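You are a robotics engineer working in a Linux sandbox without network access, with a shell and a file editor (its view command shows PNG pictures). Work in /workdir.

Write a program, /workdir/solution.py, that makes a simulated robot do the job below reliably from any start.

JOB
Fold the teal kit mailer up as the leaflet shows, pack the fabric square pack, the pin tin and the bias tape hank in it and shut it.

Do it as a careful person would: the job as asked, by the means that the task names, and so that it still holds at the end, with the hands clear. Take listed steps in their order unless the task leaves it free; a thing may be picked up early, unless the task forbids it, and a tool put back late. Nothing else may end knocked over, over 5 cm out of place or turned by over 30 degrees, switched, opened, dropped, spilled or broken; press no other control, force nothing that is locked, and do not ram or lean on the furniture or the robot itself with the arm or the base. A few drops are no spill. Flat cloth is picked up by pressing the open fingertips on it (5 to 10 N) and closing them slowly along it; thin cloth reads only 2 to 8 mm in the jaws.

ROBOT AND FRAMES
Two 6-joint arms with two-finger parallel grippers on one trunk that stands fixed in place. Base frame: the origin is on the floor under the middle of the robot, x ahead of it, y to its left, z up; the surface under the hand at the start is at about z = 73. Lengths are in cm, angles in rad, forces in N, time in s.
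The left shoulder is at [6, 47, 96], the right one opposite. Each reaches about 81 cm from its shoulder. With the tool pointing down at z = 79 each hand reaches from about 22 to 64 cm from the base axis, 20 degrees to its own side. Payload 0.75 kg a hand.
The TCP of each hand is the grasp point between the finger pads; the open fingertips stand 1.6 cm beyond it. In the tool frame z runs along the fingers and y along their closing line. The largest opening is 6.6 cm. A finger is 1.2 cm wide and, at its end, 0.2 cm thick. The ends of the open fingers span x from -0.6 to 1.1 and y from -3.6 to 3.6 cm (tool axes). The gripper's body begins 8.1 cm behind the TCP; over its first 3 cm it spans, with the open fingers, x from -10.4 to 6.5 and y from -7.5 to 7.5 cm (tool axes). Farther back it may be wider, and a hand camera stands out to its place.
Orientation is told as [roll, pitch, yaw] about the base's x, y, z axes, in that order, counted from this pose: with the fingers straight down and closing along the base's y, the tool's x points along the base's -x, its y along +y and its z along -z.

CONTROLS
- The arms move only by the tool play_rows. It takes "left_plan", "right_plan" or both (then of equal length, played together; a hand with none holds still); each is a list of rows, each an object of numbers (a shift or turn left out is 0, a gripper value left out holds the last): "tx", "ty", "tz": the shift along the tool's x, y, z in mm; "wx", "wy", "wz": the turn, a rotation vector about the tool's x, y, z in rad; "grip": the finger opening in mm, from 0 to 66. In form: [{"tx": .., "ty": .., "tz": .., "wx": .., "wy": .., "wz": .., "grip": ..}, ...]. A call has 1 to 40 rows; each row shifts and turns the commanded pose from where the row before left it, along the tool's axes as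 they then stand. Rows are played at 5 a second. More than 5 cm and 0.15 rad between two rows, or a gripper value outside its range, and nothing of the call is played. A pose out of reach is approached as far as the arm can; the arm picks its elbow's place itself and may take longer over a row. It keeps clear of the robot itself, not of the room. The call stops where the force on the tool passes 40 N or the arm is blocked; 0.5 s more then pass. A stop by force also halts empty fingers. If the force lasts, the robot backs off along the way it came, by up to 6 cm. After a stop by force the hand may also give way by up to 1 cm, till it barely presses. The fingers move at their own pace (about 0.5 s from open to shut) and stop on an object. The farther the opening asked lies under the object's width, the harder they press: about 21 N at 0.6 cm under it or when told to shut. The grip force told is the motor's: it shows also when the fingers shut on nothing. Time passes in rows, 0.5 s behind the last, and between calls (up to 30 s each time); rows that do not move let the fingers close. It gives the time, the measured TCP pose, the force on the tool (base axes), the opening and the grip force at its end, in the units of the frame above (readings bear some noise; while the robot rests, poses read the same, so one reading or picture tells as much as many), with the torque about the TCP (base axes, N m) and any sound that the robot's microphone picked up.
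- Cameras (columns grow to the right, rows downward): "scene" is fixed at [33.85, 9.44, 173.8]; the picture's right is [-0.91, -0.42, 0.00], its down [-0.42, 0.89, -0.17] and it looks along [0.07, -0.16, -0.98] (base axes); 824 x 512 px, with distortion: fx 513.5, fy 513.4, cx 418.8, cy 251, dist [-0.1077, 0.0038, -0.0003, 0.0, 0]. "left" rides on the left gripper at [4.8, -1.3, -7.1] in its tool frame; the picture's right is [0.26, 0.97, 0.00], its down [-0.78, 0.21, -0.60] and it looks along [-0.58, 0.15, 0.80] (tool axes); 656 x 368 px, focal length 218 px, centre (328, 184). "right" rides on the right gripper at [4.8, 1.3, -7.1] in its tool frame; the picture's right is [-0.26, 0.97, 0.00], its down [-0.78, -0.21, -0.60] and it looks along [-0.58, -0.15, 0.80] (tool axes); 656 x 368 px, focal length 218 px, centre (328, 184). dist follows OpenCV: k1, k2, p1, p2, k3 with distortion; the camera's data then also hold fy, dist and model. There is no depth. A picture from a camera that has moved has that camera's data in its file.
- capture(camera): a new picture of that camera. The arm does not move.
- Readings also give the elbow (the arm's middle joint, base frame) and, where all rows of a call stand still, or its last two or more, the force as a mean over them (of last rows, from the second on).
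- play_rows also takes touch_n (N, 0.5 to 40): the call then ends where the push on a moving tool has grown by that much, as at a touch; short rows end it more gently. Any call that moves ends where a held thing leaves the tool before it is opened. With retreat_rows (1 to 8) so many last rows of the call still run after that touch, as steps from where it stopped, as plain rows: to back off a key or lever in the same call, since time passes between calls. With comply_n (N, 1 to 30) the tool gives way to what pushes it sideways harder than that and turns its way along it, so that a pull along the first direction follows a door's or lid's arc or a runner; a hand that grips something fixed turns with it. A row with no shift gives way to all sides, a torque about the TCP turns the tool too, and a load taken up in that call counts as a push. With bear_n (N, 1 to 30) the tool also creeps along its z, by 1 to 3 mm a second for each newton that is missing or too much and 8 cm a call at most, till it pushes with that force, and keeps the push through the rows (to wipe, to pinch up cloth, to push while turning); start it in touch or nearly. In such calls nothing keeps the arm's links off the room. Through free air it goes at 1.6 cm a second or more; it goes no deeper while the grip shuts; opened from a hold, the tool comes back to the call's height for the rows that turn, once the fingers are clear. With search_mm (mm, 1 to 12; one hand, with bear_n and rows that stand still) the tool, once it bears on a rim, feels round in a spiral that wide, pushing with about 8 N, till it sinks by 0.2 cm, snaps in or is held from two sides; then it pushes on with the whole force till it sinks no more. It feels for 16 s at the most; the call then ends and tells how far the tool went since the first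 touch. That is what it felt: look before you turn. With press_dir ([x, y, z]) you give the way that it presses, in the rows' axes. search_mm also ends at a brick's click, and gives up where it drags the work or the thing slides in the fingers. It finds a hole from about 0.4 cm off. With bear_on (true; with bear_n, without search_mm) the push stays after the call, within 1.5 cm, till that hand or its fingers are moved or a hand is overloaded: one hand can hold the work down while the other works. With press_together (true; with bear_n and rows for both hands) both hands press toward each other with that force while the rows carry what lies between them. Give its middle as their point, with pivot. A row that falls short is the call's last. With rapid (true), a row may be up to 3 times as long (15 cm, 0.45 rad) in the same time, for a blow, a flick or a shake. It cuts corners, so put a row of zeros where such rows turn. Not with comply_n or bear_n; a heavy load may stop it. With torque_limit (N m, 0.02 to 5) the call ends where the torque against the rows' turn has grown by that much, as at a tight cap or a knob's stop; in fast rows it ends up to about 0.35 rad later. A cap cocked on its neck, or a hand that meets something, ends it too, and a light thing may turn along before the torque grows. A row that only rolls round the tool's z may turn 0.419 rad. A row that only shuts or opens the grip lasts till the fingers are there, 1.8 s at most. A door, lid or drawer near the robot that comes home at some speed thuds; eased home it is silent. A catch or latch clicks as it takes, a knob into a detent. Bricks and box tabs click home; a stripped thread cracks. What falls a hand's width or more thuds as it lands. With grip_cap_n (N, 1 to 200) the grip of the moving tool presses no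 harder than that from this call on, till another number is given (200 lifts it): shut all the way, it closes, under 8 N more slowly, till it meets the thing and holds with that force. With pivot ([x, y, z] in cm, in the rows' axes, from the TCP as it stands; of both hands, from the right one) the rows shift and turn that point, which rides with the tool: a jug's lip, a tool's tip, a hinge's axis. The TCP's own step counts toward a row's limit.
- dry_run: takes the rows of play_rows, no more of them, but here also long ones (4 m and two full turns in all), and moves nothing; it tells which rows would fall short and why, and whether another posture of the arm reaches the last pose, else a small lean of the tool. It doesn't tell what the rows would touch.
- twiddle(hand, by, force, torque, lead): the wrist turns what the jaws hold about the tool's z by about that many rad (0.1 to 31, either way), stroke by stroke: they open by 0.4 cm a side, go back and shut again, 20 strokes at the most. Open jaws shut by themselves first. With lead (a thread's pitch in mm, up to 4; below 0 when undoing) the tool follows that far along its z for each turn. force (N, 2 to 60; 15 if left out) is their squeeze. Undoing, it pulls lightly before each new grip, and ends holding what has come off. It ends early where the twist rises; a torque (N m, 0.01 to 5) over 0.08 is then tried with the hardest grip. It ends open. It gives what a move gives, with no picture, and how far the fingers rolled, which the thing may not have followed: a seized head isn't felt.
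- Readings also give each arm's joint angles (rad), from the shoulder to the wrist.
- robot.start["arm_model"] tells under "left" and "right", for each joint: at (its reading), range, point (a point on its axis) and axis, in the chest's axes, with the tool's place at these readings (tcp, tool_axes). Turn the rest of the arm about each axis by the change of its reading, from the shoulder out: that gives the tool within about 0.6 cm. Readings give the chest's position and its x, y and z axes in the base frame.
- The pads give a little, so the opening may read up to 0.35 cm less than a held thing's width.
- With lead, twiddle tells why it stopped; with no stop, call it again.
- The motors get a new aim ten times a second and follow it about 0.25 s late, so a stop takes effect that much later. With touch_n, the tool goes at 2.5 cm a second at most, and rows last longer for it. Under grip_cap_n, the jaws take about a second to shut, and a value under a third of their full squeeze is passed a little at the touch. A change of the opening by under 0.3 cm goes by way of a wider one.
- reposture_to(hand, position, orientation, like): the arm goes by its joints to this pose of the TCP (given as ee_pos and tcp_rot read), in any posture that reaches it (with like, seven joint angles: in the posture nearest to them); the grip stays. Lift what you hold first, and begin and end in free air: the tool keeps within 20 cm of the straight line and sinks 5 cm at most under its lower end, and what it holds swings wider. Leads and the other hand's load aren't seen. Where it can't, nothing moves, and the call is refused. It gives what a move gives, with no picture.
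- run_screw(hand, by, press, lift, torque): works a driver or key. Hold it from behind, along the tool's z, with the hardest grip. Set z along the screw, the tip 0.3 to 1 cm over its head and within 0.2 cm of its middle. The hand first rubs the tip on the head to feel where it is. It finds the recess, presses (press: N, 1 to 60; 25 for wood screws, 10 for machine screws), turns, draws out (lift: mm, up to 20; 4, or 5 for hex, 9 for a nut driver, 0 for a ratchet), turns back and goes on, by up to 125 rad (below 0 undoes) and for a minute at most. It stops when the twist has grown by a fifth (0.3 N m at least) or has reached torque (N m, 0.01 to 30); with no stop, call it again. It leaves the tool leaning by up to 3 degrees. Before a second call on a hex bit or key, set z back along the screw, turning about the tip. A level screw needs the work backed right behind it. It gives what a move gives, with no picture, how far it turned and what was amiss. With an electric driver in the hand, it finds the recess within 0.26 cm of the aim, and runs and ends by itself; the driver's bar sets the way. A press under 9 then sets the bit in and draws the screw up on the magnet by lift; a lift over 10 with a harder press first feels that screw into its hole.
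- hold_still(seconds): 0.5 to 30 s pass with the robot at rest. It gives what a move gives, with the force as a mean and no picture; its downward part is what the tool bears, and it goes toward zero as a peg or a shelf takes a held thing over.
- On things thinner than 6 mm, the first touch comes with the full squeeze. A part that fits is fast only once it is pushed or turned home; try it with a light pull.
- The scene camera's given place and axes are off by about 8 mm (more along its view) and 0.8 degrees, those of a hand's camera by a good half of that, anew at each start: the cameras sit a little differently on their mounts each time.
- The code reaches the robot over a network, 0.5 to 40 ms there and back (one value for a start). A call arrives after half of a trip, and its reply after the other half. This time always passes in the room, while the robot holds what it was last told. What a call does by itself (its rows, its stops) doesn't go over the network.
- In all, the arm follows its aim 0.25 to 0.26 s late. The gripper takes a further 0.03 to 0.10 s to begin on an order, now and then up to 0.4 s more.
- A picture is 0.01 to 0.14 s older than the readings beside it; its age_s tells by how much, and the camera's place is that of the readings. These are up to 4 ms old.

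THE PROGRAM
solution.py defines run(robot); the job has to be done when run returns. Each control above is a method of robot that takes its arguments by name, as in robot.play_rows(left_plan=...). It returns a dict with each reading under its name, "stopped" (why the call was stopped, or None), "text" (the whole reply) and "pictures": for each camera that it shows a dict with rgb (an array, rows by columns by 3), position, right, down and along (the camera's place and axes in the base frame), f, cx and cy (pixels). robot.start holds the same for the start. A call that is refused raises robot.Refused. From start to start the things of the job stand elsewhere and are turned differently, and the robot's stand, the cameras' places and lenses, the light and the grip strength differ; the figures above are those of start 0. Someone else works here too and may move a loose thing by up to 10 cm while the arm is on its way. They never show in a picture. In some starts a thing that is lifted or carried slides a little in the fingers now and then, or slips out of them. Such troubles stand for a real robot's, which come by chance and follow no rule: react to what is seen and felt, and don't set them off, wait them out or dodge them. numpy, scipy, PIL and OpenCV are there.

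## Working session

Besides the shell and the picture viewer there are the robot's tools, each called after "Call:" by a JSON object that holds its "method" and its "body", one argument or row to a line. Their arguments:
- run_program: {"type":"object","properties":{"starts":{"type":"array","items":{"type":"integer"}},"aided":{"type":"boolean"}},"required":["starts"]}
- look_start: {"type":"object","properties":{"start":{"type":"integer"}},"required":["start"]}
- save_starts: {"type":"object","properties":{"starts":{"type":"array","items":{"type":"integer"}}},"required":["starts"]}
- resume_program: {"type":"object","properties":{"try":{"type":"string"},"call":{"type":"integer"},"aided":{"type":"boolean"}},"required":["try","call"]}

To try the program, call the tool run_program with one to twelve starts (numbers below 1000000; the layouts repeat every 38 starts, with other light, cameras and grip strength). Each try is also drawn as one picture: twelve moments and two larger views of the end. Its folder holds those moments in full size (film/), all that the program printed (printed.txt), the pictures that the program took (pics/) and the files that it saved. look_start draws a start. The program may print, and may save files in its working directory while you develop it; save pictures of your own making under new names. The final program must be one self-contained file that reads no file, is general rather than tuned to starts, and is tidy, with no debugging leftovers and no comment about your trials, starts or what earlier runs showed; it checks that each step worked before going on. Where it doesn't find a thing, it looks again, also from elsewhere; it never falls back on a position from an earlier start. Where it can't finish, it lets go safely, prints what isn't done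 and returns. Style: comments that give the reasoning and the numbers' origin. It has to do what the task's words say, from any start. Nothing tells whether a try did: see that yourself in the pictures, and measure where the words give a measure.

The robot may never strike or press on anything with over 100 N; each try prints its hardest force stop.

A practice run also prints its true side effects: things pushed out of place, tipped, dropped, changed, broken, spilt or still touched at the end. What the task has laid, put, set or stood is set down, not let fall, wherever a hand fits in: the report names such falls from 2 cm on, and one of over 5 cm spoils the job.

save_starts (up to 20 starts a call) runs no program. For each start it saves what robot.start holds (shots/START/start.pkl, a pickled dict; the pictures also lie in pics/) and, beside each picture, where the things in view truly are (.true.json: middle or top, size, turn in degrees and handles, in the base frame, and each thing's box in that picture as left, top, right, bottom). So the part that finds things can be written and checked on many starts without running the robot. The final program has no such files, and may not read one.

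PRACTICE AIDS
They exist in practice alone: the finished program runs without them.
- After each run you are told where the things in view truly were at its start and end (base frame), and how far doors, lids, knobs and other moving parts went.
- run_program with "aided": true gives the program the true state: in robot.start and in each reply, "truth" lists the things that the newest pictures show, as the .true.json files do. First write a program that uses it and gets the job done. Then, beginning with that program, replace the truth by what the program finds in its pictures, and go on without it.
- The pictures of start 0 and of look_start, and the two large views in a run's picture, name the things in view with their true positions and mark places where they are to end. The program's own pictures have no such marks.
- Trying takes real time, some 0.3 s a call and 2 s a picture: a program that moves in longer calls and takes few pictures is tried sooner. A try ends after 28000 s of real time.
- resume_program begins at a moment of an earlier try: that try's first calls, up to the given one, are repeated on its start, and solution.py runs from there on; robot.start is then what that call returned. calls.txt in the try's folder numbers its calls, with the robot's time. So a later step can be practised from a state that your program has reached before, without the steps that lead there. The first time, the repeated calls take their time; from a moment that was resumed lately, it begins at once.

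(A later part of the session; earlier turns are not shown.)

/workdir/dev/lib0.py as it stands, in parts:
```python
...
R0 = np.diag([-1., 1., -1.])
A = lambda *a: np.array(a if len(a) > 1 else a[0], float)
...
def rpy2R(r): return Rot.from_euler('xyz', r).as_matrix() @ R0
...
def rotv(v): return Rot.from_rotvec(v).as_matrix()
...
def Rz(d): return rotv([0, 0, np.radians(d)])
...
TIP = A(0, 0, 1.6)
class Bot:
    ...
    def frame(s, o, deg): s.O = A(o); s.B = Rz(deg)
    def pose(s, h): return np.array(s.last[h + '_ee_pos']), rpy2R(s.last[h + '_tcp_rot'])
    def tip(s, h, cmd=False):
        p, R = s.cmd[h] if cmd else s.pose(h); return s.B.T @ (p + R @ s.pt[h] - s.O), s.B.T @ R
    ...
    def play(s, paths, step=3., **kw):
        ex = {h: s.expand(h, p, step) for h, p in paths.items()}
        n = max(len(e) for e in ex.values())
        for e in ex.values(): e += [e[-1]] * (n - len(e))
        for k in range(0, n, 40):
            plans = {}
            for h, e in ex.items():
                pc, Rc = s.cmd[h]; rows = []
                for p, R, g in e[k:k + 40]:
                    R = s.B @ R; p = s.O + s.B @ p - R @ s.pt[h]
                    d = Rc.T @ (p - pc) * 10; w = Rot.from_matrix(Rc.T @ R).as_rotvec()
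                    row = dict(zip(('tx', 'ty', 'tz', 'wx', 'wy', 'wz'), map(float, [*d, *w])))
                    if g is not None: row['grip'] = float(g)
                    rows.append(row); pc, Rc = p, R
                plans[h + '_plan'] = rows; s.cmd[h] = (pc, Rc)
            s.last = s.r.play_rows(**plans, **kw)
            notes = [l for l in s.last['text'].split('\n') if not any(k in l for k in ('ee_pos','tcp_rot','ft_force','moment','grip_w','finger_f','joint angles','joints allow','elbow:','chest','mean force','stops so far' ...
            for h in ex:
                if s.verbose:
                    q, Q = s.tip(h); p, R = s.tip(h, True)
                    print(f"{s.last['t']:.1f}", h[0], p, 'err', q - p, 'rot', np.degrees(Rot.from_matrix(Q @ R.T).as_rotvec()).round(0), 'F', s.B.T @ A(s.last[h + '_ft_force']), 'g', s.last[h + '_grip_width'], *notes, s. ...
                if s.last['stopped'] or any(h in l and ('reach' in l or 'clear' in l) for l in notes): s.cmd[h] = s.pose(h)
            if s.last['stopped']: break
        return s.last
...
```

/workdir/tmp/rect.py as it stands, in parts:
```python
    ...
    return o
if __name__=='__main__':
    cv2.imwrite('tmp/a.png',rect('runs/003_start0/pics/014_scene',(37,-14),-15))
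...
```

```bash
cd /workdir; mkdir -p an; cat > an/kin.py <<'E'
import sys; sys.path.insert(0,'/workdir/dev')
from lib0 import *
def rx(a): c,s=np.cos(a),np.sin(a); return np.array([[1,0,0],[0,c,-s],[0,s,c]])
def ry(a): c,s=np.cos(a),np.sin(a); return np.array([[c,0,s],[0,1,0],[-s,0,c]])
def rz(a): c,s=np.cos(a),np.sin(a); return np.array([[c,-s,0],[s,c,0],[0,0,1]])
OFF=np.arctan2(5.955,30); LU=np.hypot(5.955,30); LT=20.0
TOOL=np.array([[0,0,1.],[0,1,0],[-1,0,0]])  # last link axes -> tool
def myq(h,r):
    q=np.array(r[h+'_joint angles'])[[0,1,3,4,5,6]]
    return q*([1,1,1,1,1,1] if h=='right' else [-1,1,1,-1,1,-1])
def fk(h,q,full=False):
    S=A(6,47 if h=='left' else -47,96)
    R1=rz(q[0]); R2=R1@ry(q[1]); E=S+R2@A(5.955,0,30); R3=R2@ry(q[2]-np.pi/2); W=E+R3@A(30,0,0)
    R4=R3@rx(q[3]); R5=R4@ry(q[4]); R6=R5@rx(q[5]); p=W+R5@A(LT,0,0)
    if full: return p,R6@TOOL,np.array([S,S,E,W,W,W]),np.array([R1[:,2],R1[:,1],R1[:,1],R3[:,0],R4[:,1],R5[:,0]])
    return p,R6@TOOL
def ikq(h,p,R):
    S=A(6,47 if h=='left' else -47,96); w=p-R[:,2]*LT-S
    r,z=np.hypot(w[0],w[1]),w[2]; az=np.arctan2(w[1],w[0]); d=min(np.hypot(r,z),LU+30-.01)
    up=np.arctan2(z,r)+np.arccos((LU**2+d*d-900)/(2*LU*d)); fo=np.arctan2(z,r)-np.arccos((900+d*d-LU**2)/(60*d))
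    F=rz(az)@ry(-fo); t=F.T@R[:,2]
    pitch=np.arccos(np.clip(t[0],-1,1)); roll=np.arctan2(t[1],-t[2])
    y=(F@rx(roll)@ry(pitch)).T@R[:,1]
    q1=np.pi/2-up-OFF
    return A(az,q1,np.pi/2-fo-q1,roll,pitch,np.arctan2(y[2],y[1]))
def replay(log):
    """yields per play: hand, commanded pose path, reply"""
    st=log[0][2]; cmd={h:(A(st[h+'_ee_pos']),rpy2R(st[h+'_tcp_rot'])) for h in ('left','right')}
    for k,kw,r in log[1:]:
        if k!='play': continue
        for h in cmd:
            if h+'_plan' in kw:
                p,R=cmd[h]; path=[(p,R)]
                for w in kw[h+'_plan']:
                    p=p+R@A(w['tx'],w['ty'],w['tz'])/10; R=R@rotv([w['wx'],w['wy'],w['wz']]); path.append((p,R))
                cmd[h]=(p,R); bad='reach' in r['text'].replace('joints allow','') or r['stopped']
                if bad: cmd[h]=(A(r[h+'_ee_pos']),rpy2R(r[h+'_tcp_rot']))
                yield h,path,r,bad
if __name__=='__main__':
    np.set_printoptions(precision=3)
    for s in (16,18,12):
        log=pickle.load(open(f'/workdir/runs/020_start{s}/log.pkl','rb')); E=[]
        for h,path,r,bad in replay(log):
            p,R=fk(h,myq(h,r)); E.append([*(p-r[h+'_ee_pos']),*Rot.from_matrix(R.T@rpy2R(r[h+'_tcp_rot'])).as_rotvec(),*(R.T@(p-r[h+'_ee_pos']))])
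            if bad: print(s,h,[l for l in r['text'].split('\n') if 'reach' in l])
        print(np.mean(E,0),np.std(E,0))
    np.set_printoptions(precision=0)
    for h,path,r,bad in list(replay(log))[1:22]:
        Q=np.array([ikq(h,*x) for x in path]); print(h,1000*(Q[-1]-Q[0]),1000*(myq(h,r)-Q[-1]))
E
python3 an/kin.py
```

```text
[-0.002 -0.    -0.012  0.    -0.001  0.     0.003 -0.005  0.016] [0.029 0.03  0.038 0.001 0.001 0.001 0.032 0.031 0.032]
[-0.005 -0.002 -0.019  0.    -0.001 -0.     0.004 -0.005  0.023] [0.029 0.029 0.034 0.001 0.001 0.001 0.028 0.031 0.03 ]
[-0.006  0.004 -0.025  0.    -0.001 -0.     0.012  0.003  0.028] [0.031 0.031 0.036 0.001 0.001 0.001 0.034 0.029 0.032]
right [ -466.   -42.   849.    45. -1090. -2065.] [ 10. -14. -11.   7.  15.   6.]
right [-5.  3. -8.  3.  5. -8.] [10. -8. -1. 17.  8. -8.]
right [ 3.  5.  1. -2. -6.  5.] [  4. -10.  -2.  22.   7. -17.]
right [ 324.  372. -820. -247.  701. 3295.] [ -6.  -5.   2.   7.   0. -15.]
right [ 5.  3.  1. -0. -3.  6.] [ -6.  -4.  -1.   7.   3. -12.]
right [ -6.  12. -36.   2.  22. -11.] [ 1. -8.  3.  7.  2. -1.]
right [   53.    66.   -28.    23.   116. -2881.] [ -0.  -2. -10.   5.   6.  10.]
right [  4.  19. -48.   2.  29.  -1.] [ 0. -4.  2.  0.  0. 10.]
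right [ 12. -40.  92.  -1. -49.  21.] [ -0.  24. -22.   1.  11.  -3.]
right [-402. -235.  340.  738. -127. 2105.] [  6.  17. -10.   8.   4. -10.]
right [-7. -2. -7. -4. 10. -1.] [ 6. 15.  1. 14. -4. -6.]
right [ 16.  -8.  13.   5. -11.  10.] [-1. 14. -3.  9. -2. -8.]
right [ -24.  121.  -69.   40. -197.  384.] [  2.  -6.  16.  15.   2. -23.]
right [-17.  28. -26.  -1.   6. -16.] [ 5. -6. 13. 17. -3. -9.]
right [ 32.  20. -33.  -3.  -4.  36.] [ -3. -11.  18.  19.  -0. -22.]
right [ -165.  -377.   507.   286.  -370. -2794.] [ 3. 12. -7. 12.  7. -3.]
right [ 26.  15.  24.  52. -39. -39.] [ -5.  -2.  -5.  23.  11. -15.]
right [-28. -25.  14. -15.  22.  -6.] [  5.  18.  -9.  28.   5. -12.]
right [ 333.   83. -134. -691.  328.  711.] [  0.  -9.   6.  20.  -5. -14.]
right [ -2.   2. -14.  -3.  13.   2.] [  2. -11.  15.  17. -11. -13.]
right [ -4. -13.  17.   1.  -3.  -4.] [ 6.  2. -4. 17. -7. -9.]
```

```bash
cd /workdir; cat > an/fr.py <<'E'
from kin import *
from scipy.optimize import least_squares
np.set_printoptions(precision=1)
def grav(h,q):
    p,R,P,Ax=fk(h,q,True); g=A(0,0,-1); E,W=P[2],P[3]; out=np.zeros((6,4))
    for j in range(6):
        m=lambda v: Ax[j]@np.cross(v,g)/30
        out[j]=[m(E-P[j]) if j<2 else 0, m(W-E) if j<3 else 0, m(R[:,2]*10), m(R[:,0]*10)]
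    return out
for h0 in ('right','left'):
  for s in (16,18,12):
    log=pickle.load(open(f'/workdir/runs/020_start{s}/log.pkl','rb')); D=[]
    for h,path,r,bad in replay(log):
        if h==h0: Q=np.array([ikq(h,*x) for x in path]); D.append((Q,myq(h,r)-Q[-1],grav(h,Q[-1])))
    print(h0,s)
    for j in range(6):
        def f(x):
            res=[]; e=0
            for Q,err,G in D:
                d=x[0]
                for dq in np.diff(Q[:,j])*1000: e=np.clip(e-dq,-d,d)
                res.append(e+x[1]+G[j]@x[2:]-err[j]*1000)
            return np.r_[res[1:],.02*x[1:]]
        o=least_squares(f,[8,0,0,0,0,0]); print(j,o.x,'rms %.1f of %.1f'%(np.std(o.fun[:-5]),np.std([d[1][j]*1000 for d in D])))
E
cd an; python3 fr.py
```

```text
right 16
0 [4.8 0.8 0.  0.  0.  0. ] rms 2.0 of 4.8
1 [ 11.1   5.6   2.8  -0.9 -16.8  -0.7] rms 3.3 of 10.1
2 [  7.6 -33.1  -0.   31.3  46.2  -1.5] rms 5.5 of 9.7
3 [ 2.5  3.8 -0.  -0.  -1.9 -0.3] rms 6.4 of 6.8
4 [3.8 3.1 0.  0.  5.5 5.5] rms 5.7 of 6.7
5 [  6.6  -1.8   0.    0.    0.  -33.7] rms 4.1 of 7.0
right 18
0 [3.7 0.6 0.  0.  0.  0. ] rms 2.2 of 4.2
1 [ 14.8 -10.   25.9  -8.2 -27.8  -2.2] rms 1.5 of 10.8
2 [  8.7 -13.    0.   18.2  55.6   6.5] rms 3.7 of 8.8
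3 [  0.9   6.1   0.   -0.  -44.2  21. ] rms 8.4 of 9.4
4 [  2.4  -2.   -0.    0.  -18.1   0.6] rms 3.9 of 4.3
5 [ 3.8 -4.7  0.   0.   0.  20.7] rms 9.0 of 10.1
right 12
0 [3.8 1.3 0.  0.  0.  0. ] rms 2.6 of 4.4
1 [12.5 -6.5 15.   1.5 -3.7 -4.2] rms 2.1 of 10.7
2 [  8.3  10.    0.  -14.   29.6   6.3] rms 4.6 of 9.5
3 [  2.8  12.6  -0.   -0.  -23.7  -1.4] rms 5.7 of 6.4
4 [3.1 2.1 0.  0.  8.6 2.4] rms 4.7 of 5.6
5 [ 5.3 -7.2 -0.   0.   0.  24. ] rms 5.9 of 8.2
left 16
0 [ 6.1 -0.   0.   0.   0.   0. ] rms 2.9 of 6.0
1 [ 13.1 -27.   26.4  18.7  -8.2  -4.3] rms 4.2 of 11.1
2 [  8.3   3.9  -0.  -14.9  26.3   3.4] rms 8.0 of 11.1
3 [ 2.3  4.   0.   0.  40.8  5.8] rms 5.6 of 7.4
4 [ 2.9  8.6 -0.  -0.   9.6 -2.6] rms 5.2 of 6.2
5 [  7.7   0.2   0.    0.    0.  -57.5] rms 6.4 of 9.6
left 18
0 [4.6 1.7 0.  0.  0.  0. ] rms 2.7 of 4.8
1 [ 13.7 -10.9  44.5 -10.3   2.8   8.6] rms 3.0 of 13.4
2 [  6.9 -20.7  -0.    7.3  31.2 -17.6] rms 6.5 of 9.8
3 [ 2.3  3.   0.  -0.  -5.4 23.3] rms 6.9 of 7.9
4 [ 4.1  5.8  0.   0.  -1.9  7.1] rms 4.6 of 5.9
5 [  7.3   2.4   0.    0.    0.  -34.7] rms 6.9 of 9.7
left 12
0 [5.3 0.6 0.  0.  0.  0. ] rms 2.6 of 5.4
1 [ 17.2 -42.1  40.8  21.3  14.1 -10.3] rms 3.0 of 13.5
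2 [  9.5  41.7  -0.  -55.    3.   12.8] rms 6.8 of 11.3
3 [  2.5  15.1  -0.   -0.   18.4 -14.4] rms 11.6 of 12.2
4 [ 1.8  2.9 -0.  -0.  11.5 -8.9] rms 4.0 of 4.9
5 [  6.1  -0.1  -0.    0.    0.  -77.3] rms 8.5 of 12.2
```

```bash
cd /workdir; cat > an/fr2.py <<'E'
from kin import *
from scipy.optimize import least_squares
np.set_printoptions(precision=1)
def grav(h,q):
    p,R,P,Ax=fk(h,q,True); g=A(0,0,-1); E,W=P[2],P[3]; out=np.zeros((6,4))
    for j in range(6):
        m=lambda v: Ax[j]@np.cross(v,g)/30
        out[j]=[m(E-P[j]) if j<2 else 0, m(W-E) if j<3 else 0, m(R[:,2]*10), m(R[:,0]*10)]
    return out
for h0 in ('right','left'):
  for s in (16,18,12):
    log=pickle.load(open(f'/workdir/runs/020_start{s}/log.pkl','rb')); D=[]
    st=log[0][2]; p0,Rs=A(st[h0+'_ee_pos']),rpy2R(st[h0+'_tcp_rot'])
    for h,path,r,bad in replay(log):
        if h==h0: Q=np.array([ikq(h,*x) for x in path]); D.append((Q,myq(h,r),grav(h,Q[-1]),path[-1]))
    print(h0,s,A(st[h0+'_tcp_rot'])*1000)
    def f(x):
        res=[]; e=np.zeros(6); d=x[6:12]; dR=rotv(x[3:6]/1000)
        for Q,qm,G,(p,R) in D:
            for dq in np.diff(Q,axis=0)*1000: e=np.clip(e-dq,-d,d)
            qc=ikq(h0,p0+x[:3]/10+dR@(p-p0),dR@R)
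            res.append(e+x[12:18]+(G*x[18:].reshape(6,4)).sum(1)-(qm-qc)*1000)
        return np.r_[np.ravel(res[1:]),.2*x[12:18],.1*x[18:]]
    o=least_squares(f,np.r_[np.zeros(6),5*np.ones(6),np.zeros(30)]); x=o.x
    print(' init',x[:6],'d',x[6:12],'c',x[12:18],'rms',o.fun[:-30].reshape(-1,6).std(0)); print('   g',x[18:].reshape(6,4)[1:].ravel())
E
cd an; python3 fr2.py
```

```text
right 16 [-18.  14.   5.]
 init [  0.4   1.1   8.   14.6 -19.1   1.6] d [ 4.6 11.   7.9  3.   4.1  7.2] c [  0.   19.5 -17.6   6.9   1.1  -2.4] rms [1.9 3.5 5.1 3.2 4.7 2.8]
   g [  1.1  -4.  -12.9  -0.2  -0.   31.8  17.6   5.5  -0.    0.   31.  -11.8  -0.    0.   31.6  -1.7   0.    0.    0.  -28.4]
right 18 [-17.  16.   7.]
 init [  1.2   1.6  14.4  27.4 -17.7  -4.2] d [ 3.5 14.7  9.9  2.3  2.5  5.6] c [-0.  11.8 -4.5 -7.  -3.2 -1.3] rms [3.2 1.7 3.2 3.4 3.  5.3]
   g [ 27.3  -8.4 -28.4  -2.1  -0.   17.6  33.7   4.7   0.   -0.   21.6  -0.7  -0.    0.   -1.2  -2.8   0.    0.    0.   10.4]
right 12 [-19.  14.   5.]
 init [ 0.4  1.4  7.9 19.8 -7.  -5.5] d [ 4.  12.4 10.   4.1  3.2  6.9] c [ 0.   2.4  4.2 -3.8  1.4 -3.7] rms [2.2 2.2 3.7 3.3 4.1 4.7]
   g [ 15.    5.   -3.   -4.3  -0.   -1.9  25.3   7.    0.    0.   22.7 -17.7  -0.   -0.   17.8  -2.    0.    0.    0.   12.1]
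left 16 [14. 14. -2.]
 init [ -0.3   0.4  12.8 -20.  -11.1  -0.1] d [ 6.2 12.9  8.2  2.2  2.7  6.2] c [ -0.   28.7 -30.5   5.9  -6.9  -0.9] rms [3.  4.4 7.2 3.3 4.7 5.5]
   g [ 24.4 -18.2   5.1  -4.9  -0.   43.6  10.3   7.9   0.    0.   31.9  -6.6   0.    0.   19.1  -5.3  -0.    0.    0.   15.8]
left 18 [14. 16. -2.]
 init [ 1.2 -1.2  0.4 -2.1 -1.5  4.4] d [ 3.9 13.8  8.1  1.9  4.   6.3] c [  0.1  -0.  -24.1   3.9  -0.8   2.8] rms [2.8 3.4 5.3 5.  3.6 5.8]
   g [ 36.3 -23.8   6.3   5.6  -0.   31.6  16.7  -7.1   0.   -0.  -12.3  11.3   0.   -0.   -0.5  -4.1  -0.    0.    0.    1. ]
left 12 [14. 18. -2.]
 init [  0.5  -0.3  10.2 -18.6 -25.    0.3] d [ 5.2 16.8  9.8  3.   2.4  5.9] c [ 0.2 -2.5  7.  -6.1  2.7  7.4] rms [2.9 3.1 5.5 4.8 4.3 4.2]
   g [ 33.4   5.8   8.5  -9.7  -0.   -6.5  16.7  12.2  -0.    0.   58.7  16.1   0.    0.    9.5  -9.1  -0.    0.    0.  -64.2]
```

```bash
cd /workdir; cat > an/fr3.py <<'E'
from kin import *
from scipy.optimize import least_squares
np.set_printoptions(precision=2)
def grav(h,q):
    p,R,P,Ax=fk(h,q,True); g=A(0,0,-1); E,W=P[2],P[3]; out=np.zeros((6,4))
    for j in range(6):
        m=lambda v: Ax[j]@np.cross(v,g)/30
        out[j]=[m(E-P[j]) if j<2 else 0, m(W-E) if j<3 else 0, m(R[:,2]*10), m(R[:,0]*10)]
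    return out
S=[]
for h0 in ('right','left'):
  for s in (16,18,12):
    log=pickle.load(open(f'/workdir/runs/020_start{s}/log.pkl','rb')); D=[]
    st=log[0][2]; p0,Rs=A(st[h0+'_ee_pos']),rpy2R(st[h0+'_tcp_rot']); dR=R0@Rs.T
    for h,path,r,bad in replay(log):
        if h==h0:
            path=[(p0+A(0,0,1)+dR@(p-p0),dR@R) for p,R in path]
            Q=np.array([ikq(h,*x) for x in path]); _,_,P,Ax=fk(h,Q[-1],True); p=path[-1][0]
            J=np.vstack([np.cross(Ax,p-P).T,Ax.T])
            D.append((np.diff(Q,axis=0)*1000,(myq(h,r)-Q[-1])*1000,grav(h,Q[-1]),np.linalg.inv(J)[:,:3]*1000,J))
    S.append(D); print(h0,s,(myq(h0,st)-ikq(h0,p0,R0))*1000)
def f(x,full=False):
    res=[]; m=np.r_[x[0],x[1],1,x[2]]; c=x[3:9]; d0=x[9:15]; d1=x[15:21]; pos=[]
    for k,D in enumerate(S):
        e=np.zeros(6); y=x[21+6*k:27+6*k]
        for i,(dQ,err,G,Ji,J) in enumerate(D):
            t=G@m*c; d=(d0+d1*abs(t))*np.r_[1+y[3:],1,1,1]
            for dq in dQ: e=np.clip(e-dq,-d,d)
            if i: res.append(e+t+Ji@y[:3]-err); pos.append(J[:3]@res[-1]/1000)
    if full: return np.array(res),np.array(pos)
    return np.r_[np.ravel(res),x[21:]*2,x[:21]*.05]
o=least_squares(f,np.r_[1,1,0,10*np.ones(6),5*np.ones(6),np.zeros(42)]); x=o.x
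print('m',x[:3],'c',x[3:9],'d0',x[9:15],'d1',x[15:21]); print(x[21:].reshape(6,6)); r,p=f(x,True); print(r.std(0),p.std(0))
np.set_printoptions(precision=0); print(np.hstack([r[:24],[d[0].sum(0) for d in S[0][1:25]]]))
E
cd an; python3 fr3.py
```

```text
right 16 [ -0.34  18.18 -26.52   0.    30.75  -7.34]
right 18 [ -0.49  20.12 -30.76   0.    35.05  -9.49]
right 12 [ -0.85  17.43 -24.26   0.    31.24  -5.85]
left 16 [  1.01  13.46 -16.14  -2.    23.09   4.01]
left 18 [ -0.68  14.79 -18.5   -0.    24.11   3.32]
left 12 [ -0.72  14.5  -19.11  -0.    28.02   3.28]
m [ 1.81  1.28 -0.15] c [-0.    8.38  5.73 28.56 15.86 25.73] d0 [ 4.49 -0.15  8.14  2.99  3.25  7.33] d1 [ 0.    0.66  0.15 -0.32 -0.07 -3.19]
[[ 0.13  0.   -0.14 -0.01 -0.04 -0.03]
 [ 0.27 -0.08 -0.05 -0.2   0.14 -0.01]
 [ 0.17  0.06 -0.13 -0.19  0.    0.06]
 [ 0.09  0.05 -0.17  0.22 -0.12 -0.  ]
 [ 0.21 -0.02 -0.26 -0.02 -0.05 -0.05]
 [ 0.08 -0.09 -0.35  0.13  0.03  0.05]]
[3.97 3.87 5.88 5.15 4.56 6.3 ] [0.13 0.14 0.15]
[[    0.    -7.    12.     3.    -4.     5.    -7.     2.    -6.     5.     3.   -11.]
 [    0.    -4.    11.     3.    -5.     5.     3.     5.    -0.    -3.    -5.     7.]
 [    0.     5.    -9.    -1.     5.     7.   224.   464.  -999.   -82.   809.  3037.]
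 [   -1.     3.    -6.    -3.     3.     4.     5.     5.    -2.    -0.    -1.     5.]
 [   -1.     3.    -9.    -2.     5.     6.    -7.    14.   -39.     2.    23.   -12.]
 [   -3.     2.     7.     4.     1.     3.    47.    85.   -71.    44.   134. -2893.]
 [   -5.     7.   -10.     4.     8.     2.     2.    28.   -64.     1.    36.    -3.]
 [   -3.     5.    -6.     4.     7.     1.    15.   -49.   109.     1.   -57.    24.]
 [   -2.    -4.     6.     2.    -2.     2.  -359.  -358.   583.   749.  -359.  2133.]
 [   -5.    -2.     4.     2.    -2.     2.    -7.    -3.    -3.    -3.     9.    -2.]
 [   -4.     4.    -7.     1.     5.     6.    17.    -4.     6.     2.    -9.    13.]
 [    1.     6.    -3.    -2.    -4.     6.   -30.   114.   -56.    17.  -199.   387.]
 [    0.     2.    -3.    -5.    -1.     9.   -19.    23.   -17.     4.     4.   -22.]
 [   -5.    -4.    10.    -2.    -3.     2.    29.    27.   -48.   -12.     3.    42.]
 [   -5.    -1.     0.     1.     6.    -3.  -105.  -407.   558.   265.  -432. -2744.]
 [   -4.     1.    -4.     1.     4.    -0.    30.    22.    13.    59.   -38.   -40.]
 [   -6.     4.    -5.    -1.     2.     2.   -25.   -31.    23.    -6.    19.   -12.]
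 [    0.     3.    -4.    -2.     7.     5.   302.   153.  -258.  -699.   472.   736.]
 [   -2.     2.    -2.     3.     5.     0.    -4.     2.   -14.    -2.    12.     0.]
 [   -2.     2.    -1.     3.     7.     0.    -1.   -14.    18.     1.    -4.    -2.]
 [   -2.    -1.     4.    -0.    -2.     3.   -19.   232.  -217.   440.   -66.  1296.]
 [   -1.    -2.     4.     1.    -5.     3.     3.    -5.    14.     5.    -8.    -5.]
 [   -1.    -2.     2.    -0.    -6.     2.     1.   -10.   -19.   -18.    22.    26.]
 [   -2.     2.     3.    -6.    -6.     1.   218.    41.  -190. -1177.   179.   569.]]
```

```bash
cd /workdir/an; cat > vis.py <<'E'
from kin import *
from scipy.ndimage import map_coordinates
def teal(rgb):
    f=cv2.GaussianBlur(rgb.astype(np.float32),(0,0),.6)
    return (f[...,1]-f[...,0])/(f[...,1]+f[...,0]+25)
def proj(c,Rc,pc,P):
    d=(P-pc)@Rc; z=d[...,2]; x=d[...,0]/z; y=d[...,1]/z
    if 'dist' in c:
        k1,k2,p1,p2,k3=c['dist']; r=x*x+y*y; f=1+k1*r+k2*r*r+k3*r**3
        x,y=x*f+2*p1*x*y+p2*(r+2*x*x), y*f+p1*(r+2*y*y)+2*p2*x*y
    return np.stack([c['cx']+c['f']*x-.5,c['cy']+c.get('fy',c['f'])*y-.5],-1),z
def campose(c):
    R=np.stack([c['right'],c['down'],c['along']],1); return Rot.from_matrix(R).as_matrix(),A(c['position'])
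try: HALF=json.load(open('/workdir/an/half.json'))
except: HALF=[[(-11.85,1.3),(-11.85,9)],[(-11.6,9.2),(-11.6,12.3),(-10.3,14.1),(-6.4,14.1)],[(-5.3,16.5),(-5,22.4),(5,22.4),(5.3,16.5)],[(6.4,14.1),(10.3,14.1),(11.6,12.3)],[(17,13.55),(20.5,13.55)],[(23.3,7.7),(26.7,7.7)],[(28.7,5.7),(28.7,0)]]
def samples(step=.4):
    P=[];N=[];I=[];k=0
    for ch in HALF:
        for a,b in zip(ch,ch[1:]):
            a,b=A(a),A(b); L=np.linalg.norm(b-a); d=(b-a)/L; n=A(-d[1],d[0])
            for t in np.arange(.2,L-.15,step):
                for s in (1,-1): P.append([*((a+d*t)*[1,s]),.3]); N.append([*(n*[1,s]),0]); I.append((k,t/L))
            k+=1
    return np.array(P),np.array(N),np.array(I)
def match(c,T,Rc,pc,P,N,w):
    q,z=proj(c,Rc,pc,P); q2,_=proj(c,Rc,pc,P+.05*np.cross([0,0,1],N)); q3,_=proj(c,Rc,pc,P+.05*N)
    t=q2-q; n=np.stack([t[:,1],-t[:,0]],1); n/=np.linalg.norm(n,axis=1)[:,None]; n*=np.sign(((q3-q)*n).sum(1))[:,None]
    s=np.arange(-w-2,w+2.1,.5); X=q[:,None]+s[None,:,None]*n[:,None]
    ok=(z>3)&(X.min((1,2))>1)&(X[...,0].max(1)<T.shape[1]-2)&(X[...,1].max(1)<T.shape[0]-2)
    pr=map_coordinates(T,[X[...,1],X[...,0]],order=1); G=map_coordinates(c['G'],[X[...,1],X[...,0]],order=1); Rr=map_coordinates(c['R'],[X[...,1],X[...,0]],order=1)
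    g=(pr[:,:-8]-pr[:,8:])*(Rr[:,8:]>Rr[:,:-8]+8); i=g.argmax(1); j=np.arange(len(P)); ok&=g[j,i]>.15
    # half level of the linear colour difference
    D=G-Rr; off=np.zeros(len(P))
    for k in np.where(ok)[0]:
        d=D[k,i[k]:i[k]+9]; off[k]=s[i[k]]+.5*(np.clip((d-d[-1])/(d[0]-d[-1]+1e-6),0,1).sum()-.5)
    return q+off[:,None]*n,n,ok
def fit(c,P,N,ws=(30,20,12,7,4,3,3)):
    T=teal(c['rgb']); c['G']=c['rgb'][...,1].astype(float); c['R']=c['rgb'][...,0].astype(float); Rc,pc=campose(c); R_0,p_0=Rc,pc; x=np.zeros(6); ctr=P.mean(0)
    def pose(x): d=rotv(x[:3]/50); return d@R_0, p_0+x[3:]
    for w in ws:
        m,n,ok=match(c,T,*pose(x),P,N,w)
        for it in range(4):
            r=lambda x:((proj(c,*pose(x),P[ok])[0]-m[ok])*n[ok]).sum(1)
            r0=r(x); J=np.stack([(r(x+e*1e-3)-r0)/1e-3 for e in np.eye(6)],1); W=1/(1+(r0/(w/4))**2)/(w/3)**2
            H=J.T@(J*W[:,None])+np.eye(6)*.3; x=x-np.linalg.solve(H,J.T@(W*r0)+.3*x)
    r0=r(x); return (*pose(x),r0,ok,m,np.linalg.inv(H))
def load(s):
    log=pickle.load(open(f'/workdir/runs/020_start{s}/log.pkl','rb')); T=[t for t in log[0][2]['truth'] if t['name']=='teal kit mailer'][0]
    out=[]
    for k,a,r in log:
        if k=='pic': out.append((a,r,last))
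        else: last=r
    return out,A(*T['centre'][:2],73),Rz(T['yaw']+90)
def rect(c,Rc,pc,O,B,s=40):
    U,V=np.meshgrid(np.arange(30,-13,-1/s),np.arange(24,-24,-1/s),indexing='ij'); q,z=proj(c,Rc,pc,O+np.stack([U,V,0*U+.3],-1)@B.T)
    q[z<1]=-9; q=q.astype(np.float32); return cv2.remap(c['rgb'][...,::-1],q[...,0],q[...,1],cv2.INTER_LINEAR),z
if __name__=='__main__':
    P,N,I=samples(); ims=[]; st=[]
    for s in (16,18):
        pics,O,B=load(s)
        for h,c,r in pics:
            Rc,pc,res,ok,m,C=fit(c,O+P@B.T,N@B.T); R_0,p_0=campose(c)
            print(s,h,ok.sum(),'%.2f'%np.median(abs(res)),pc-p_0,np.degrees(Rot.from_matrix(Rc@R_0.T).as_rotvec()),np.sqrt(np.diag(C))[3:])
            im=c['rgb'][...,::-1].copy(); q,z=proj(c,Rc,pc,O+P@B.T)
            for a in q[z>2]: cv2.circle(im,tuple(np.clip(a,-999,999).round().astype(int).tolist()),1,(0,0,255),-1)
            if h!='scene':
                ims.append(im)
                if np.median(abs(res))<.7 and ok.sum()>60:
                    o,z=rect(c,Rc,pc,O,B); st.append((o,z))
    cv2.imwrite('../tmp/a.png',np.vstack([np.hstack(ims[3*r:3*r+3]) for r in range(4)]))
    num=0;den=0
    for o,z in st:
        w=(o[...,1]>62).astype(np.uint8); w=cv2.erode(cv2.morphologyEx(w,cv2.MORPH_CLOSE,np.ones((21,21))),np.ones((9,9)))/np.maximum(z,5)**4
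        num=num+o*w[...,None]; den=den+w
    o=(num/(den[...,None]+1e-12)).astype(np.uint8); cv2.imwrite('../tmp/mosaic.png',o)
E
python3 vis.py
```

```text
bash:  2878 Killed                     python3 vis.py
```

View /workdir/tmp/mosaic.png

```text
The path /workdir/tmp/mosaic.png does not exist. Please provide a valid path.
```

```bash
cd /workdir/an; python3 - <<'E'
s=open('vis.py').read()
s=s.replace("P,N,I=samples(); ims=[]; st=[]","P,N,I=samples(); ims=[]; num=0; den=0")
s=s.replace("st.append((o,z))","""
                    w=(o[...,1]>62).astype(np.uint8); w=(cv2.erode(cv2.morphologyEx(w,cv2.MORPH_CLOSE,np.ones((21,21))),np.ones((9,9)))/np.maximum(z,5)**4).astype(np.float32)
                    num=num+o*w[...,None]; den=den+w""")
i=s.index("    num=0;den=0"); j=s.index("    o=(num/")
s=s[:i]+s[j:]
s=s.replace("s=40","s=32")
open('vis.py','w').write(s)
E
python3 -u vis.py | awk 'NR%3==0'
```

```text
16 right 113 0.19 [ 0.2   0.03 -0.28] [-0.01  0.2   3.49] [0.1  0.05 0.03]
16 right 110 0.30 [-0.    0.12  0.57] [-2.27 -1.62  2.46] [0.1  0.07 0.23]
16 right 86 0.15 [-0.13  0.13 -0.27] [-1.52 -0.53  3.13] [0.11 0.2  0.06]
16 right 85 0.16 [-0.01  0.08 -0.16] [-0.79 -1.11  2.9 ] [0.05 0.08 0.05]
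16 scene 274 0.17 [-1.96 -0.35  1.75] [ 0.75 -0.56 -0.28] [0.63 0.92 0.23]
16 left 70 0.13 [ 1.22  0.54 -0.88] [1.3  1.78 2.11] [0.17 0.31 0.21]
16 left 92 0.16 [ 0.93  0.35 -0.92] [0.99 2.12 2.1 ] [0.17 0.11 0.07]
16 left 109 0.18 [ 0.79 -0.13 -0.81] [1.34 2.53 2.19] [0.03 0.04 0.03]
16 left 60 0.18 [ 1.39 -0.27 -0.52] [1.88 1.96 3.74] [0.13 0.3  0.22]
18 right 148 0.22 [-0.34  0.11 -0.19] [ 0.78 -0.83  0.27] [0.03 0.02 0.03]
18 right 96 0.20 [-0.4   0.61 -0.05] [ 0.06 -1.99 -0.48] [0.23 0.13 0.14]
18 right 88 0.35 [-0.72  0.64 -0.19] [ 0.99 -1.7   0.28] [0.13 0.2  0.09]
18 right 81 0.16 [-0.76  0.33 -0.19] [ 1.41 -1.3  -0.13] [0.02 0.06 0.04]
18 right 89 0.23 [-0.51  0.57  0.04] [ 1.06 -1.2   0.  ] [0.04 0.07 0.04]
18 left 129 0.22 [-0.22  0.55 -0.37] [ 0.31  1.51 -1.42] [0.03 0.03 0.03]
18 left 76 0.14 [ 0.08  0.31 -0.11] [ 0.36  2.27 -1.66] [0.12 0.2  0.31]
18 left 71 0.10 [0.4  0.35 0.05] [-0.49 -0.51 -1.06] [0.13 0.25 0.09]
18 left 75 0.14 [ 0.2  -0.32  0.04] [ 0.03  1.27 -1.12] [0.15 0.11 0.08]
18 left 147 0.18 [ 0.13  0.44 -0.12] [-0.58 -1.65 -0.15] [0.04 0.05 0.05]
```

View /workdir/tmp/mosaic.png

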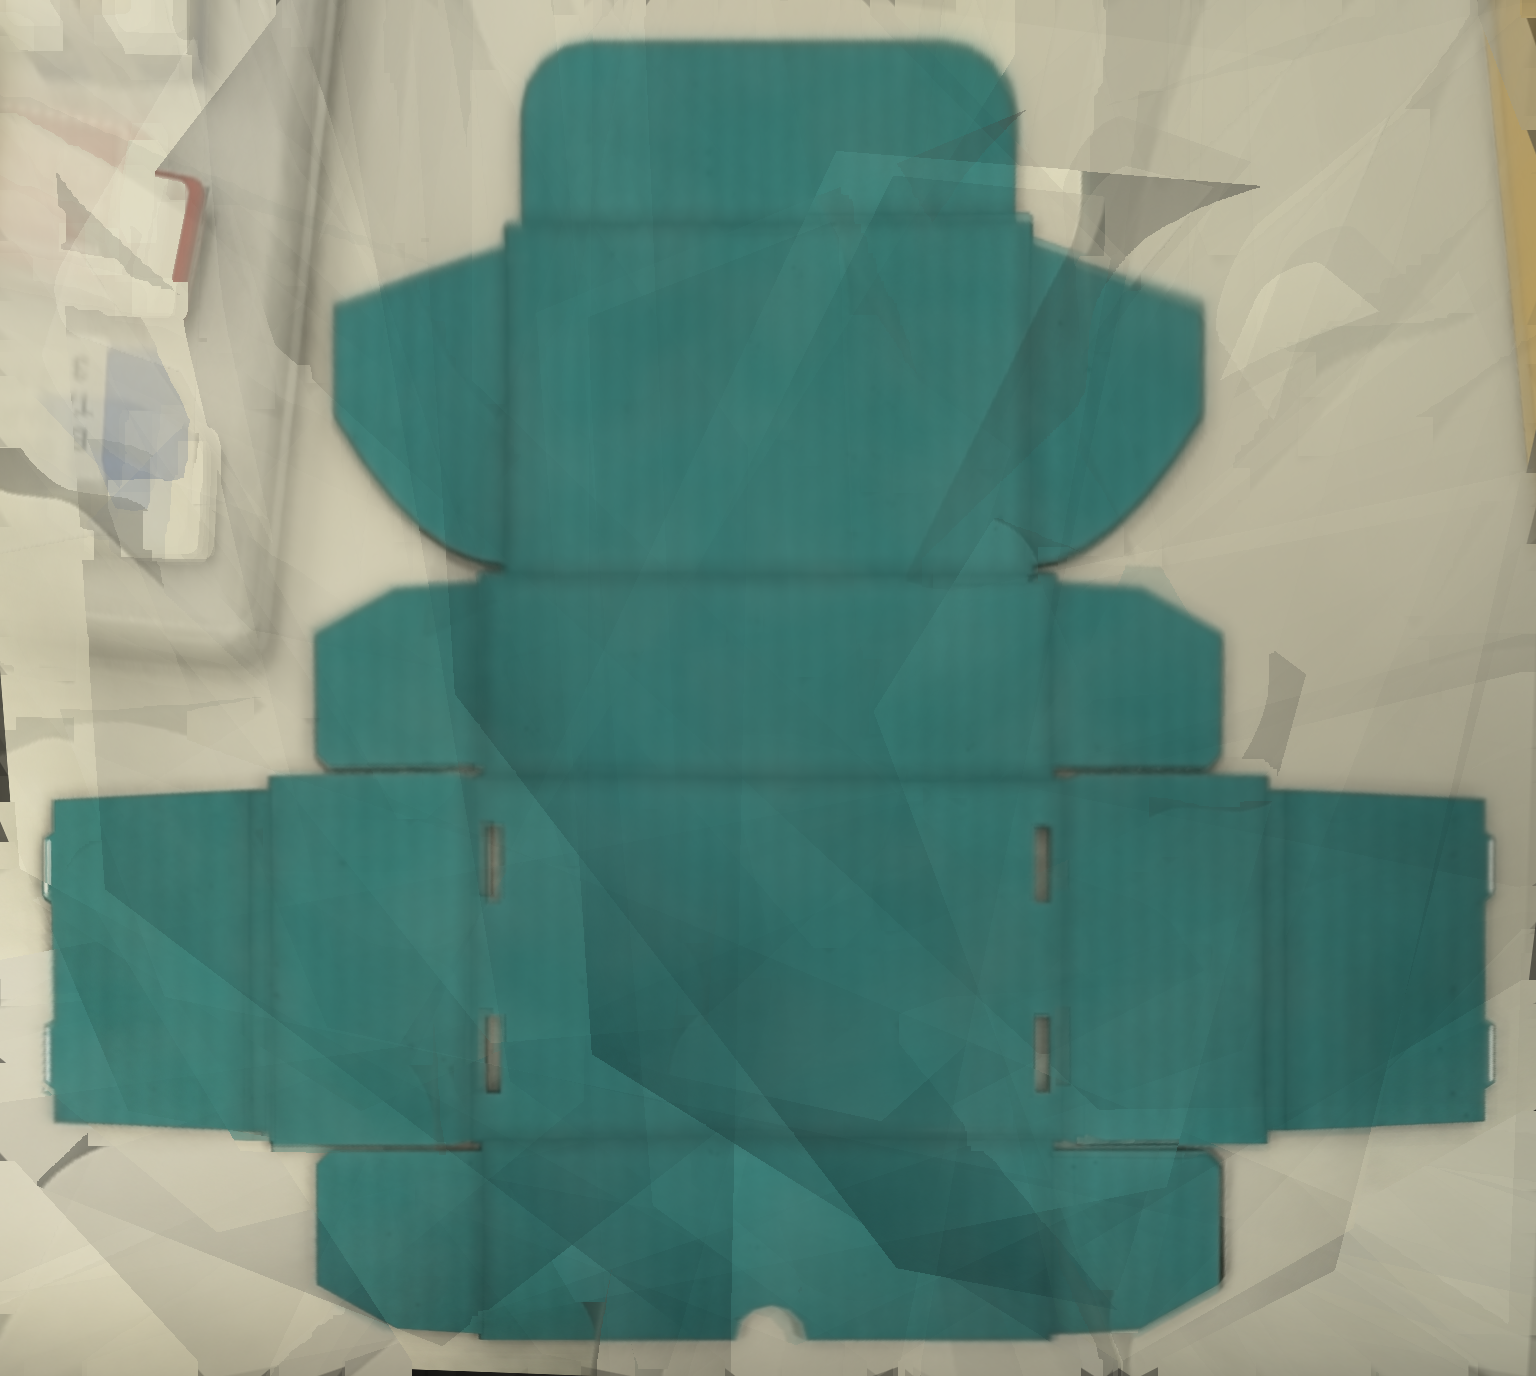

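```bash
cd /workdir/an; python3 - <<'E'
import json
H=[[(-11.85,1.2),(-11.85,8.9)],[(-11.65,9.2),(-11.52,11.65),(-10.17,14.13),(-6.4,14.13)],[(-5.77,14.3),(-5.77,15.6)],[(-5.35,15.8),(-5.02,22.37),(-4.1,22.37)],[(-1.8,22.37),(1.8,22.37)],[(4.1,22.37),(5.02,22.37),(5.35,15.8)],[(5.77,15.6),(5.77,14.3)],[(6.4,14.13),(10.2,14.13),(11.6,11.7)],[(13.4,10.7),(14.4,11.7),(15.6,12.65),(17,13.57),(20.5,13.57),(22.35,8.4)],[(23.3,7.75),(26.5,7.75)],[(28.75,5.5),(28.75,0)]]
json.dump(H,open('half.json','w'))
E
cat > cal.py <<'E'
from vis import *
from scipy.optimize import least_squares
import os
P,N,I=samples()
if not os.path.exists('cal.pkl'):
    D={}
    for s in (16,18,12):
        pics,O,B=load(s); D[s]=[]
        for h,c,r in pics:
            Rc,pc,res,ok,m,C=fit(c,O+P@B.T,N@B.T); R_0,p_0=campose(c)
            if h!='scene' and np.median(abs(res))<.5 and ok.sum()>50: D[s].append((h,myq(h,r),R_0,p_0,Rc,pc,C,O,r))
    pickle.dump(D,open('cal.pkl','wb'))
D=pickle.load(open('cal.pkl','rb'))
def grav(h,q):
    p,R,P,Ax=fk(h,q,True); g=A(0,0,-1); E,W=P[2],P[3]; out=np.zeros((6,4))
    for j in range(6):
        m=lambda v: Ax[j]@np.cross(v,g)/30
        out[j]=[m(E-P[j]) if j<2 else 0, m(W-E) if j<3 else 0, m(R[:,2]*10), m(R[:,0]*10)]
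    return out@[1.81,1.28,1,-.15]
for s in D:
  for h in ('right','left'):
    L=[d for d in D[s] if d[0]==h]
    if s==12 and h=='left': L=L[:6]
    for name,sg in (('off',0),('off+flex',1)):
        def f(x,full=False):
            res=[];tip=[];raw=[]
            for _,q,R_0,p_0,Rc,pc,C,O,r in L:
                p,R=fk(h,q); Rm=R.T@R_0; pm=R.T@(p_0-p); g=grav(h,q)
                p2,R2=fk(h,q+np.radians(x[:6]+sg*(x[12:18]*g+x[18:24]*np.tanh(g*30))))
                Rp=R2@rotv(np.radians(x[6:9]))@Rm; pp=p2+R2@(pm+x[9:12]); Y=Rz(x[24]); Rp=Y@Rp; pp=O+Y@(pp-O)
                e=np.r_[Rot.from_matrix(Rp@Rc.T).as_rotvec()*50,pp-pc]; res.append(np.linalg.cholesky(np.linalg.inv(C+np.diag([.2**2]*3+[.05**2]*3))).T@e)
                tp=p2+R2@TIP; tip.append(np.r_[Rc@Rp.T@(O+Y@(tp-O)-pp)+pc-(O+Y@(tp-O)),np.degrees(e[:3]/50)]); raw.append(tp-p-R@TIP)
            if full: return np.array(tip),np.array(raw)
            return np.r_[np.ravel(res),x[:6]/1.5,x[6:9]/.4,x[9:12]/.25,x[12:24]/1,x[24]/.3]
        o=least_squares(f,np.zeros(25),loss='soft_l1',f_scale=2); x=o.x; t,raw=f(x,True)
        print(s,h,len(L),name,'cost %.0f'%o.cost,'res',t.std(0),'raw',raw.mean(0),raw.std(0)); print('    q',x[:6],'cam',x[6:12]); 
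        if sg: print('    flex',x[12:18],'lash',x[18:24])
E
python3 -u cal.py
```

```text
16 right 14 off cost 31 res [0.05 0.08 0.11 0.16 0.2  0.17] raw [ 0.02  0.11 -0.13] [0.05 0.09 0.07]
    q [ 0.35  0.08  0.11 -0.77 -0.62 -2.98] cam [-0.13 -0.27 -0.16 -0.09  0.04  0.11]
16 right 14 off+flex cost 29 res [0.05 0.07 0.1  0.16 0.2  0.18] raw [ 0.01  0.1  -0.12] [0.05 0.09 0.08]
    q [ 0.35 -0.11  0.01 -0.79 -0.66 -2.88] cam [-0.15 -0.24 -0.16 -0.09  0.05  0.12]
    flex [-0.    0.08  0.15 -0.2   0.   -0.03] lash [-0.   -0.05  0.    0.   -0.05 -0.28]
16 left 13 off cost 40 res [0.06 0.12 0.07 0.17 0.08 0.22] raw [ 0.32  0.84 -0.46] [0.2  0.21 0.19]
    q [ 1.1   0.98 -1.14 -1.1   2.69 -1.33] cam [-0.06 -0.24 -0.07 -0.41  0.04  0.69]
16 left 13 off+flex cost 36 res [0.05 0.11 0.06 0.18 0.14 0.2 ] raw [ 0.32  0.8  -0.52] [0.21 0.22 0.2 ]
    q [ 1.08  0.85 -0.51 -1.1   2.64 -1.28] cam [-0.07 -0.27 -0.07 -0.41  0.05  0.62]
    flex [ 0.   -0.04 -0.45 -0.45  0.45  0.01] lash [-0.    0.37 -0.22 -0.07  0.06  0.13]
18 right 14 off cost 39 res [0.06 0.09 0.12 0.2  0.23 0.23] raw [-0.02  0.42  0.06] [0.07 0.21 0.12]
    q [ 0.61 -0.48  0.62 -0.23 -1.77 -0.22] cam [-0.37  0.1  -0.02  0.37  0.07  0.11]
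18 right 14 off+flex cost 34 res [0.05 0.09 0.11 0.22 0.26 0.18] raw [-0.02  0.4   0.1 ] [0.08 0.22 0.13]
    q [ 0.59 -0.58  0.33 -0.25 -1.76 -0.18] cam [-0.39  0.13 -0.02  0.36  0.09  0.15]
    flex [-0.    0.13  0.19  0.17 -0.02 -0.01] lash [ 0.   -0.26  0.15  0.06 -0.04 -0.26]
18 left 14 off cost 27 res [0.03 0.07 0.06 0.27 0.11 0.2 ] raw [ 0.15  0.17 -0.12] [0.19 0.11 0.17]
    q [ 0.58 -0.19  0.55 -1.57 -0.69  2.59] cam [-0.06 -0.28  0.19  0.28 -0.39 -0.07]
18 left 14 off+flex cost 24 res [0.03 0.06 0.07 0.28 0.11 0.19] raw [ 0.16  0.16 -0.12] [0.19 0.11 0.18]
    q [ 0.57 -0.15  0.17 -1.6  -0.75  2.56] cam [-0.09 -0.24  0.19  0.28 -0.38 -0.07]
    flex [ 0.    0.01  0.3   0.06  0.11 -0.02] lash [-0.   -0.07  0.08 -0.1  -0.07 -0.3 ]
12 right 14 off cost 43 res [0.09 0.12 0.07 0.16 0.24 0.33] raw [0.24 0.23 0.14] [0.25 0.2  0.15]
    q [-0.47 -0.19  0.16  1.97 -0.9   1.02] cam [ 0.18 -0.17 -0.02 -0.52  0.42  0.58]
12 right 14 off+flex cost 41 res [0.09 0.13 0.07 0.18 0.23 0.31] raw [0.23 0.21 0.17] [0.25 0.2  0.16]
    q [-0.47 -0.29 -0.02  1.97 -0.9   1.09] cam [ 0.17 -0.16 -0.02 -0.52  0.43  0.61]
    flex [-0.    0.07  0.23  0.11  0.15 -0.04] lash [-0.   -0.13 -0.01  0.05 -0.02 -0.25]
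12 left 6 off cost 12 res [0.03 0.12 0.04 0.04 0.13 0.24] raw [ 0.17  0.43 -0.39] [0.18 0.09 0.25]
    q [ 0.01  0.52 -0.5   1.61  1.35 -1.49] cam [-0.12 -0.59 -0.16 -0.35  0.46 -0.14]
12 left 6 off+flex cost 10 res [0.03 0.13 0.03 0.07 0.18 0.18] raw [ 0.23  0.43 -0.31] [0.15 0.12 0.27]
    q [ 0.04 -0.08 -0.31  1.75  1.21 -1.64] cam [-0.13 -0.24 -0.16 -0.3   0.44 -0.11]
    flex [ 0.    0.17  0.12 -0.01  0.11 -0.01] lash [ 0.   -0.04 -0.14 -0.05 -0.31 -0.26]
```

```bash
cd /workdir/an; cat > lay.py <<'E'
from vis import *
def layouts():
    out=[]
    for i in range(38):
        T={}
        for c in ('scene','left','right'):
            for t in json.load(open(f'../shots/{i}/pics/000_{c}.true.json'))['things']: T.setdefault(t['name'],t)
        b=T['teal kit mailer']; it=[T[n] for n in ('fabric square pack','pin tin','bias tape hank') if n in T]
        if 'notions tray' in T: t=T['notions tray']; tr=(*t['centre'][:2],t['yaw'])
        else: tr=(*np.mean([t['centre'][:2] for t in it],0),it[0]['yaw']-4)
        out.append(((*b['centre'][:2],b['yaw']+90),tr,it))
    return out
def poly(c,pts): return np.array(c[:2])+np.array(pts)@Rz(c[2])[:2,:2].T
def box(u0,u1,v0,v1): return [(u0,v0),(u1,v0),(u1,v1),(u0,v1)]
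def hit(a,b): return cv2.intersectConvexConvex(a.astype(np.float32),b.astype(np.float32))[0]>1e-3
if __name__=='__main__':
  for i,(b,tr,it) in enumerate(layouts()):
    T=poly(tr,box(-6.75,6.75,-13,13)); o=f'{i:2d} {b} tray {np.round(tr)} '
    for name,parts in (('flat',[box(-5.8,5.8,-22.6,22.6),box(-11.9,21,-14.1,14.1)]),('flap',[box(-5.8,5.8,-22.6,16.6),box(-11.9,21,-14.1,14.1)]),('up',[box(-5.8,5.8,-22.6,16.6),box(-11.9,6.5,-14.1,14.1)])):
        best=None
        for y in np.arange(b[1]-3,1,1.):
            c=(32,y,0)
            if any(hit(poly(c,p),T) for p in parts): break
            best=y
        o+=f'| {name} {best if best is None else round(best)} '
    print(o)
E
python3 lay.py
```

```text
 0 (37.0, -14.0, -15.0) tray [ 49.  18. -89.] | flat -12 | flap -6 | up -6 
 1 (29.2, -19.2, -5.0) tray [42.  9.  1.] | flat None | flap -21 | up -21 
 2 (31.8, -23.8, -16.0) tray [41. 13. -4.] | flat -23 | flap -17 | up -17 
 3 (29.4, -20.9, 15.0) tray [ 39.  17. 103.] | flat -15 | flap -9 | up -9 
 4 (29.0, -16.6, -16.0) tray [47.  8. 58.] | flat -19 | flap -19 | up -12 
 5 (31.8, -16.3, -13.0) tray [  52.   11. -109.] | flat -14 | flap -11 | up -8 
 6 (26.8, -5.5, -4.0) tray [ 43.  24. 172.] | flat None | flap -6 | up -6 
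 7 (38.2, -17.0, -15.0) tray [  54.   14. -164.] | flat -15 | flap -15 | up 0 
 8 (32.2, -17.1, 10.0) tray [ 50.  11. -96.] | flat -17 | flap -11 | up -11 
 9 (26.6, -24.0, 17.0) tray [  46.    7. -143.] | flat -22 | flap -22 | up -9 
10 (26.9, -12.0, -5.0) tray [ 36.  23. -31.] | flat -14 | flap -8 | up -8 
11 (28.8, -15.6, 13.0) tray [ 48.  12. -86.] | flat -19 | flap -13 | up -13 
12 (38.2, -12.3, -12.0) tray [ 49.  23. 117.] | flat -7 | flap -4 | up -1 
13 (31.9, -18.2, -6.0) tray [  48.   15. -152.] | flat -14 | flap -14 | up 1 
14 (38.6, -18.4, 1.0) tray [ 57.  10. 106.] | flat -14 | flap -14 | up 1 
15 (39.4, -20.1, 5.0) tray [  54.   11. -169.] | flat -17 | flap -17 | up 1 
16 (33.5, -4.7, 3.0) tray [54. 17. 87.] | flat -4 | flap -4 | up 0 
17 (33.5, -10.6, -16.0) tray [52. 26. 38.] | flat -2 | flap -2 | up 0 
18 (32.2, -9.1, -2.0) tray [  52.   23. -103.] | flat -4 | flap 1 | up 1 
19 (28.0, -14.3, -6.0) tray [  48.   10. -116.] | flat -16 | flap -15 | up -10 
20 (27.7, -15.2, -10.0) tray [ 41.  20. -96.] | flat -9 | flap -3 | up -3 
21 (26.5, -5.3, 12.0) tray [47. 23. 43.] | flat -6 | flap -6 | up 1 
22 (31.7, -7.5, -20.0) tray [52. 20. 76.] | flat -2 | flap -2 | up 0 
23 (27.0, -15.4, 2.0) tray [49. 18. 43.] | flat -10 | flap -10 | up 1 
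24 (31.9, -24.2, 18.0) tray [  39.   13. -133.] | flat -17 | flap -15 | up -11 
25 (32.8, -15.3, 13.0) tray [41. 15. 89.] | flat -14 | flap -8 | up -8 
26 (29.1, -23.5, -23.0) tray [ 39.  10. 101.] | flat -22 | flap -16 | up -16 
27 (29.3, -9.2, -2.0) tray [37. 23. 98.] | flat -8 | flap -2 | up -2 
28 (29.2, -15.3, 28.0) tray [  47.   22. -130.] | flat -6 | flap -6 | up 1 
29 (33.6, -18.4, -5.0) tray [41. 18. 11.] | flat -19 | flap -13 | up -13 
30 (32.0, -27.4, -22.0) tray [ 45.   2. -95.] | flat -26 | flap -20 | up -20 
31 (38.9, -23.2, 1.0) tray [ 43.  10. 105.] | flat -23 | flap -17 | up -17 
32 (26.8, -14.7, 17.0) tray [ 37.  17. 177.] | flat None | flap -13 | up -13 
33 (32.3, -17.3, -1.0) tray [ 49.  11. -97.] | flat -17 | flap -11 | up -11 
34 (36.7, -13.9, -3.0) tray [39. 24. 21.] | flat -14 | flap -8 | up -8 
35 (33.0, -15.5, 30.0) tray [ 40.  18. -87.] | flat -12 | flap -6 | up -6 
36 (32.3, -18.3, 12.0) tray [50. 12. -9.] | flat -15 | flap -15 | up 1 
37 (27.7, -20.2, 13.0) tray [ 36.  14. -35.] | flat None | flap -18 | up -18 
```

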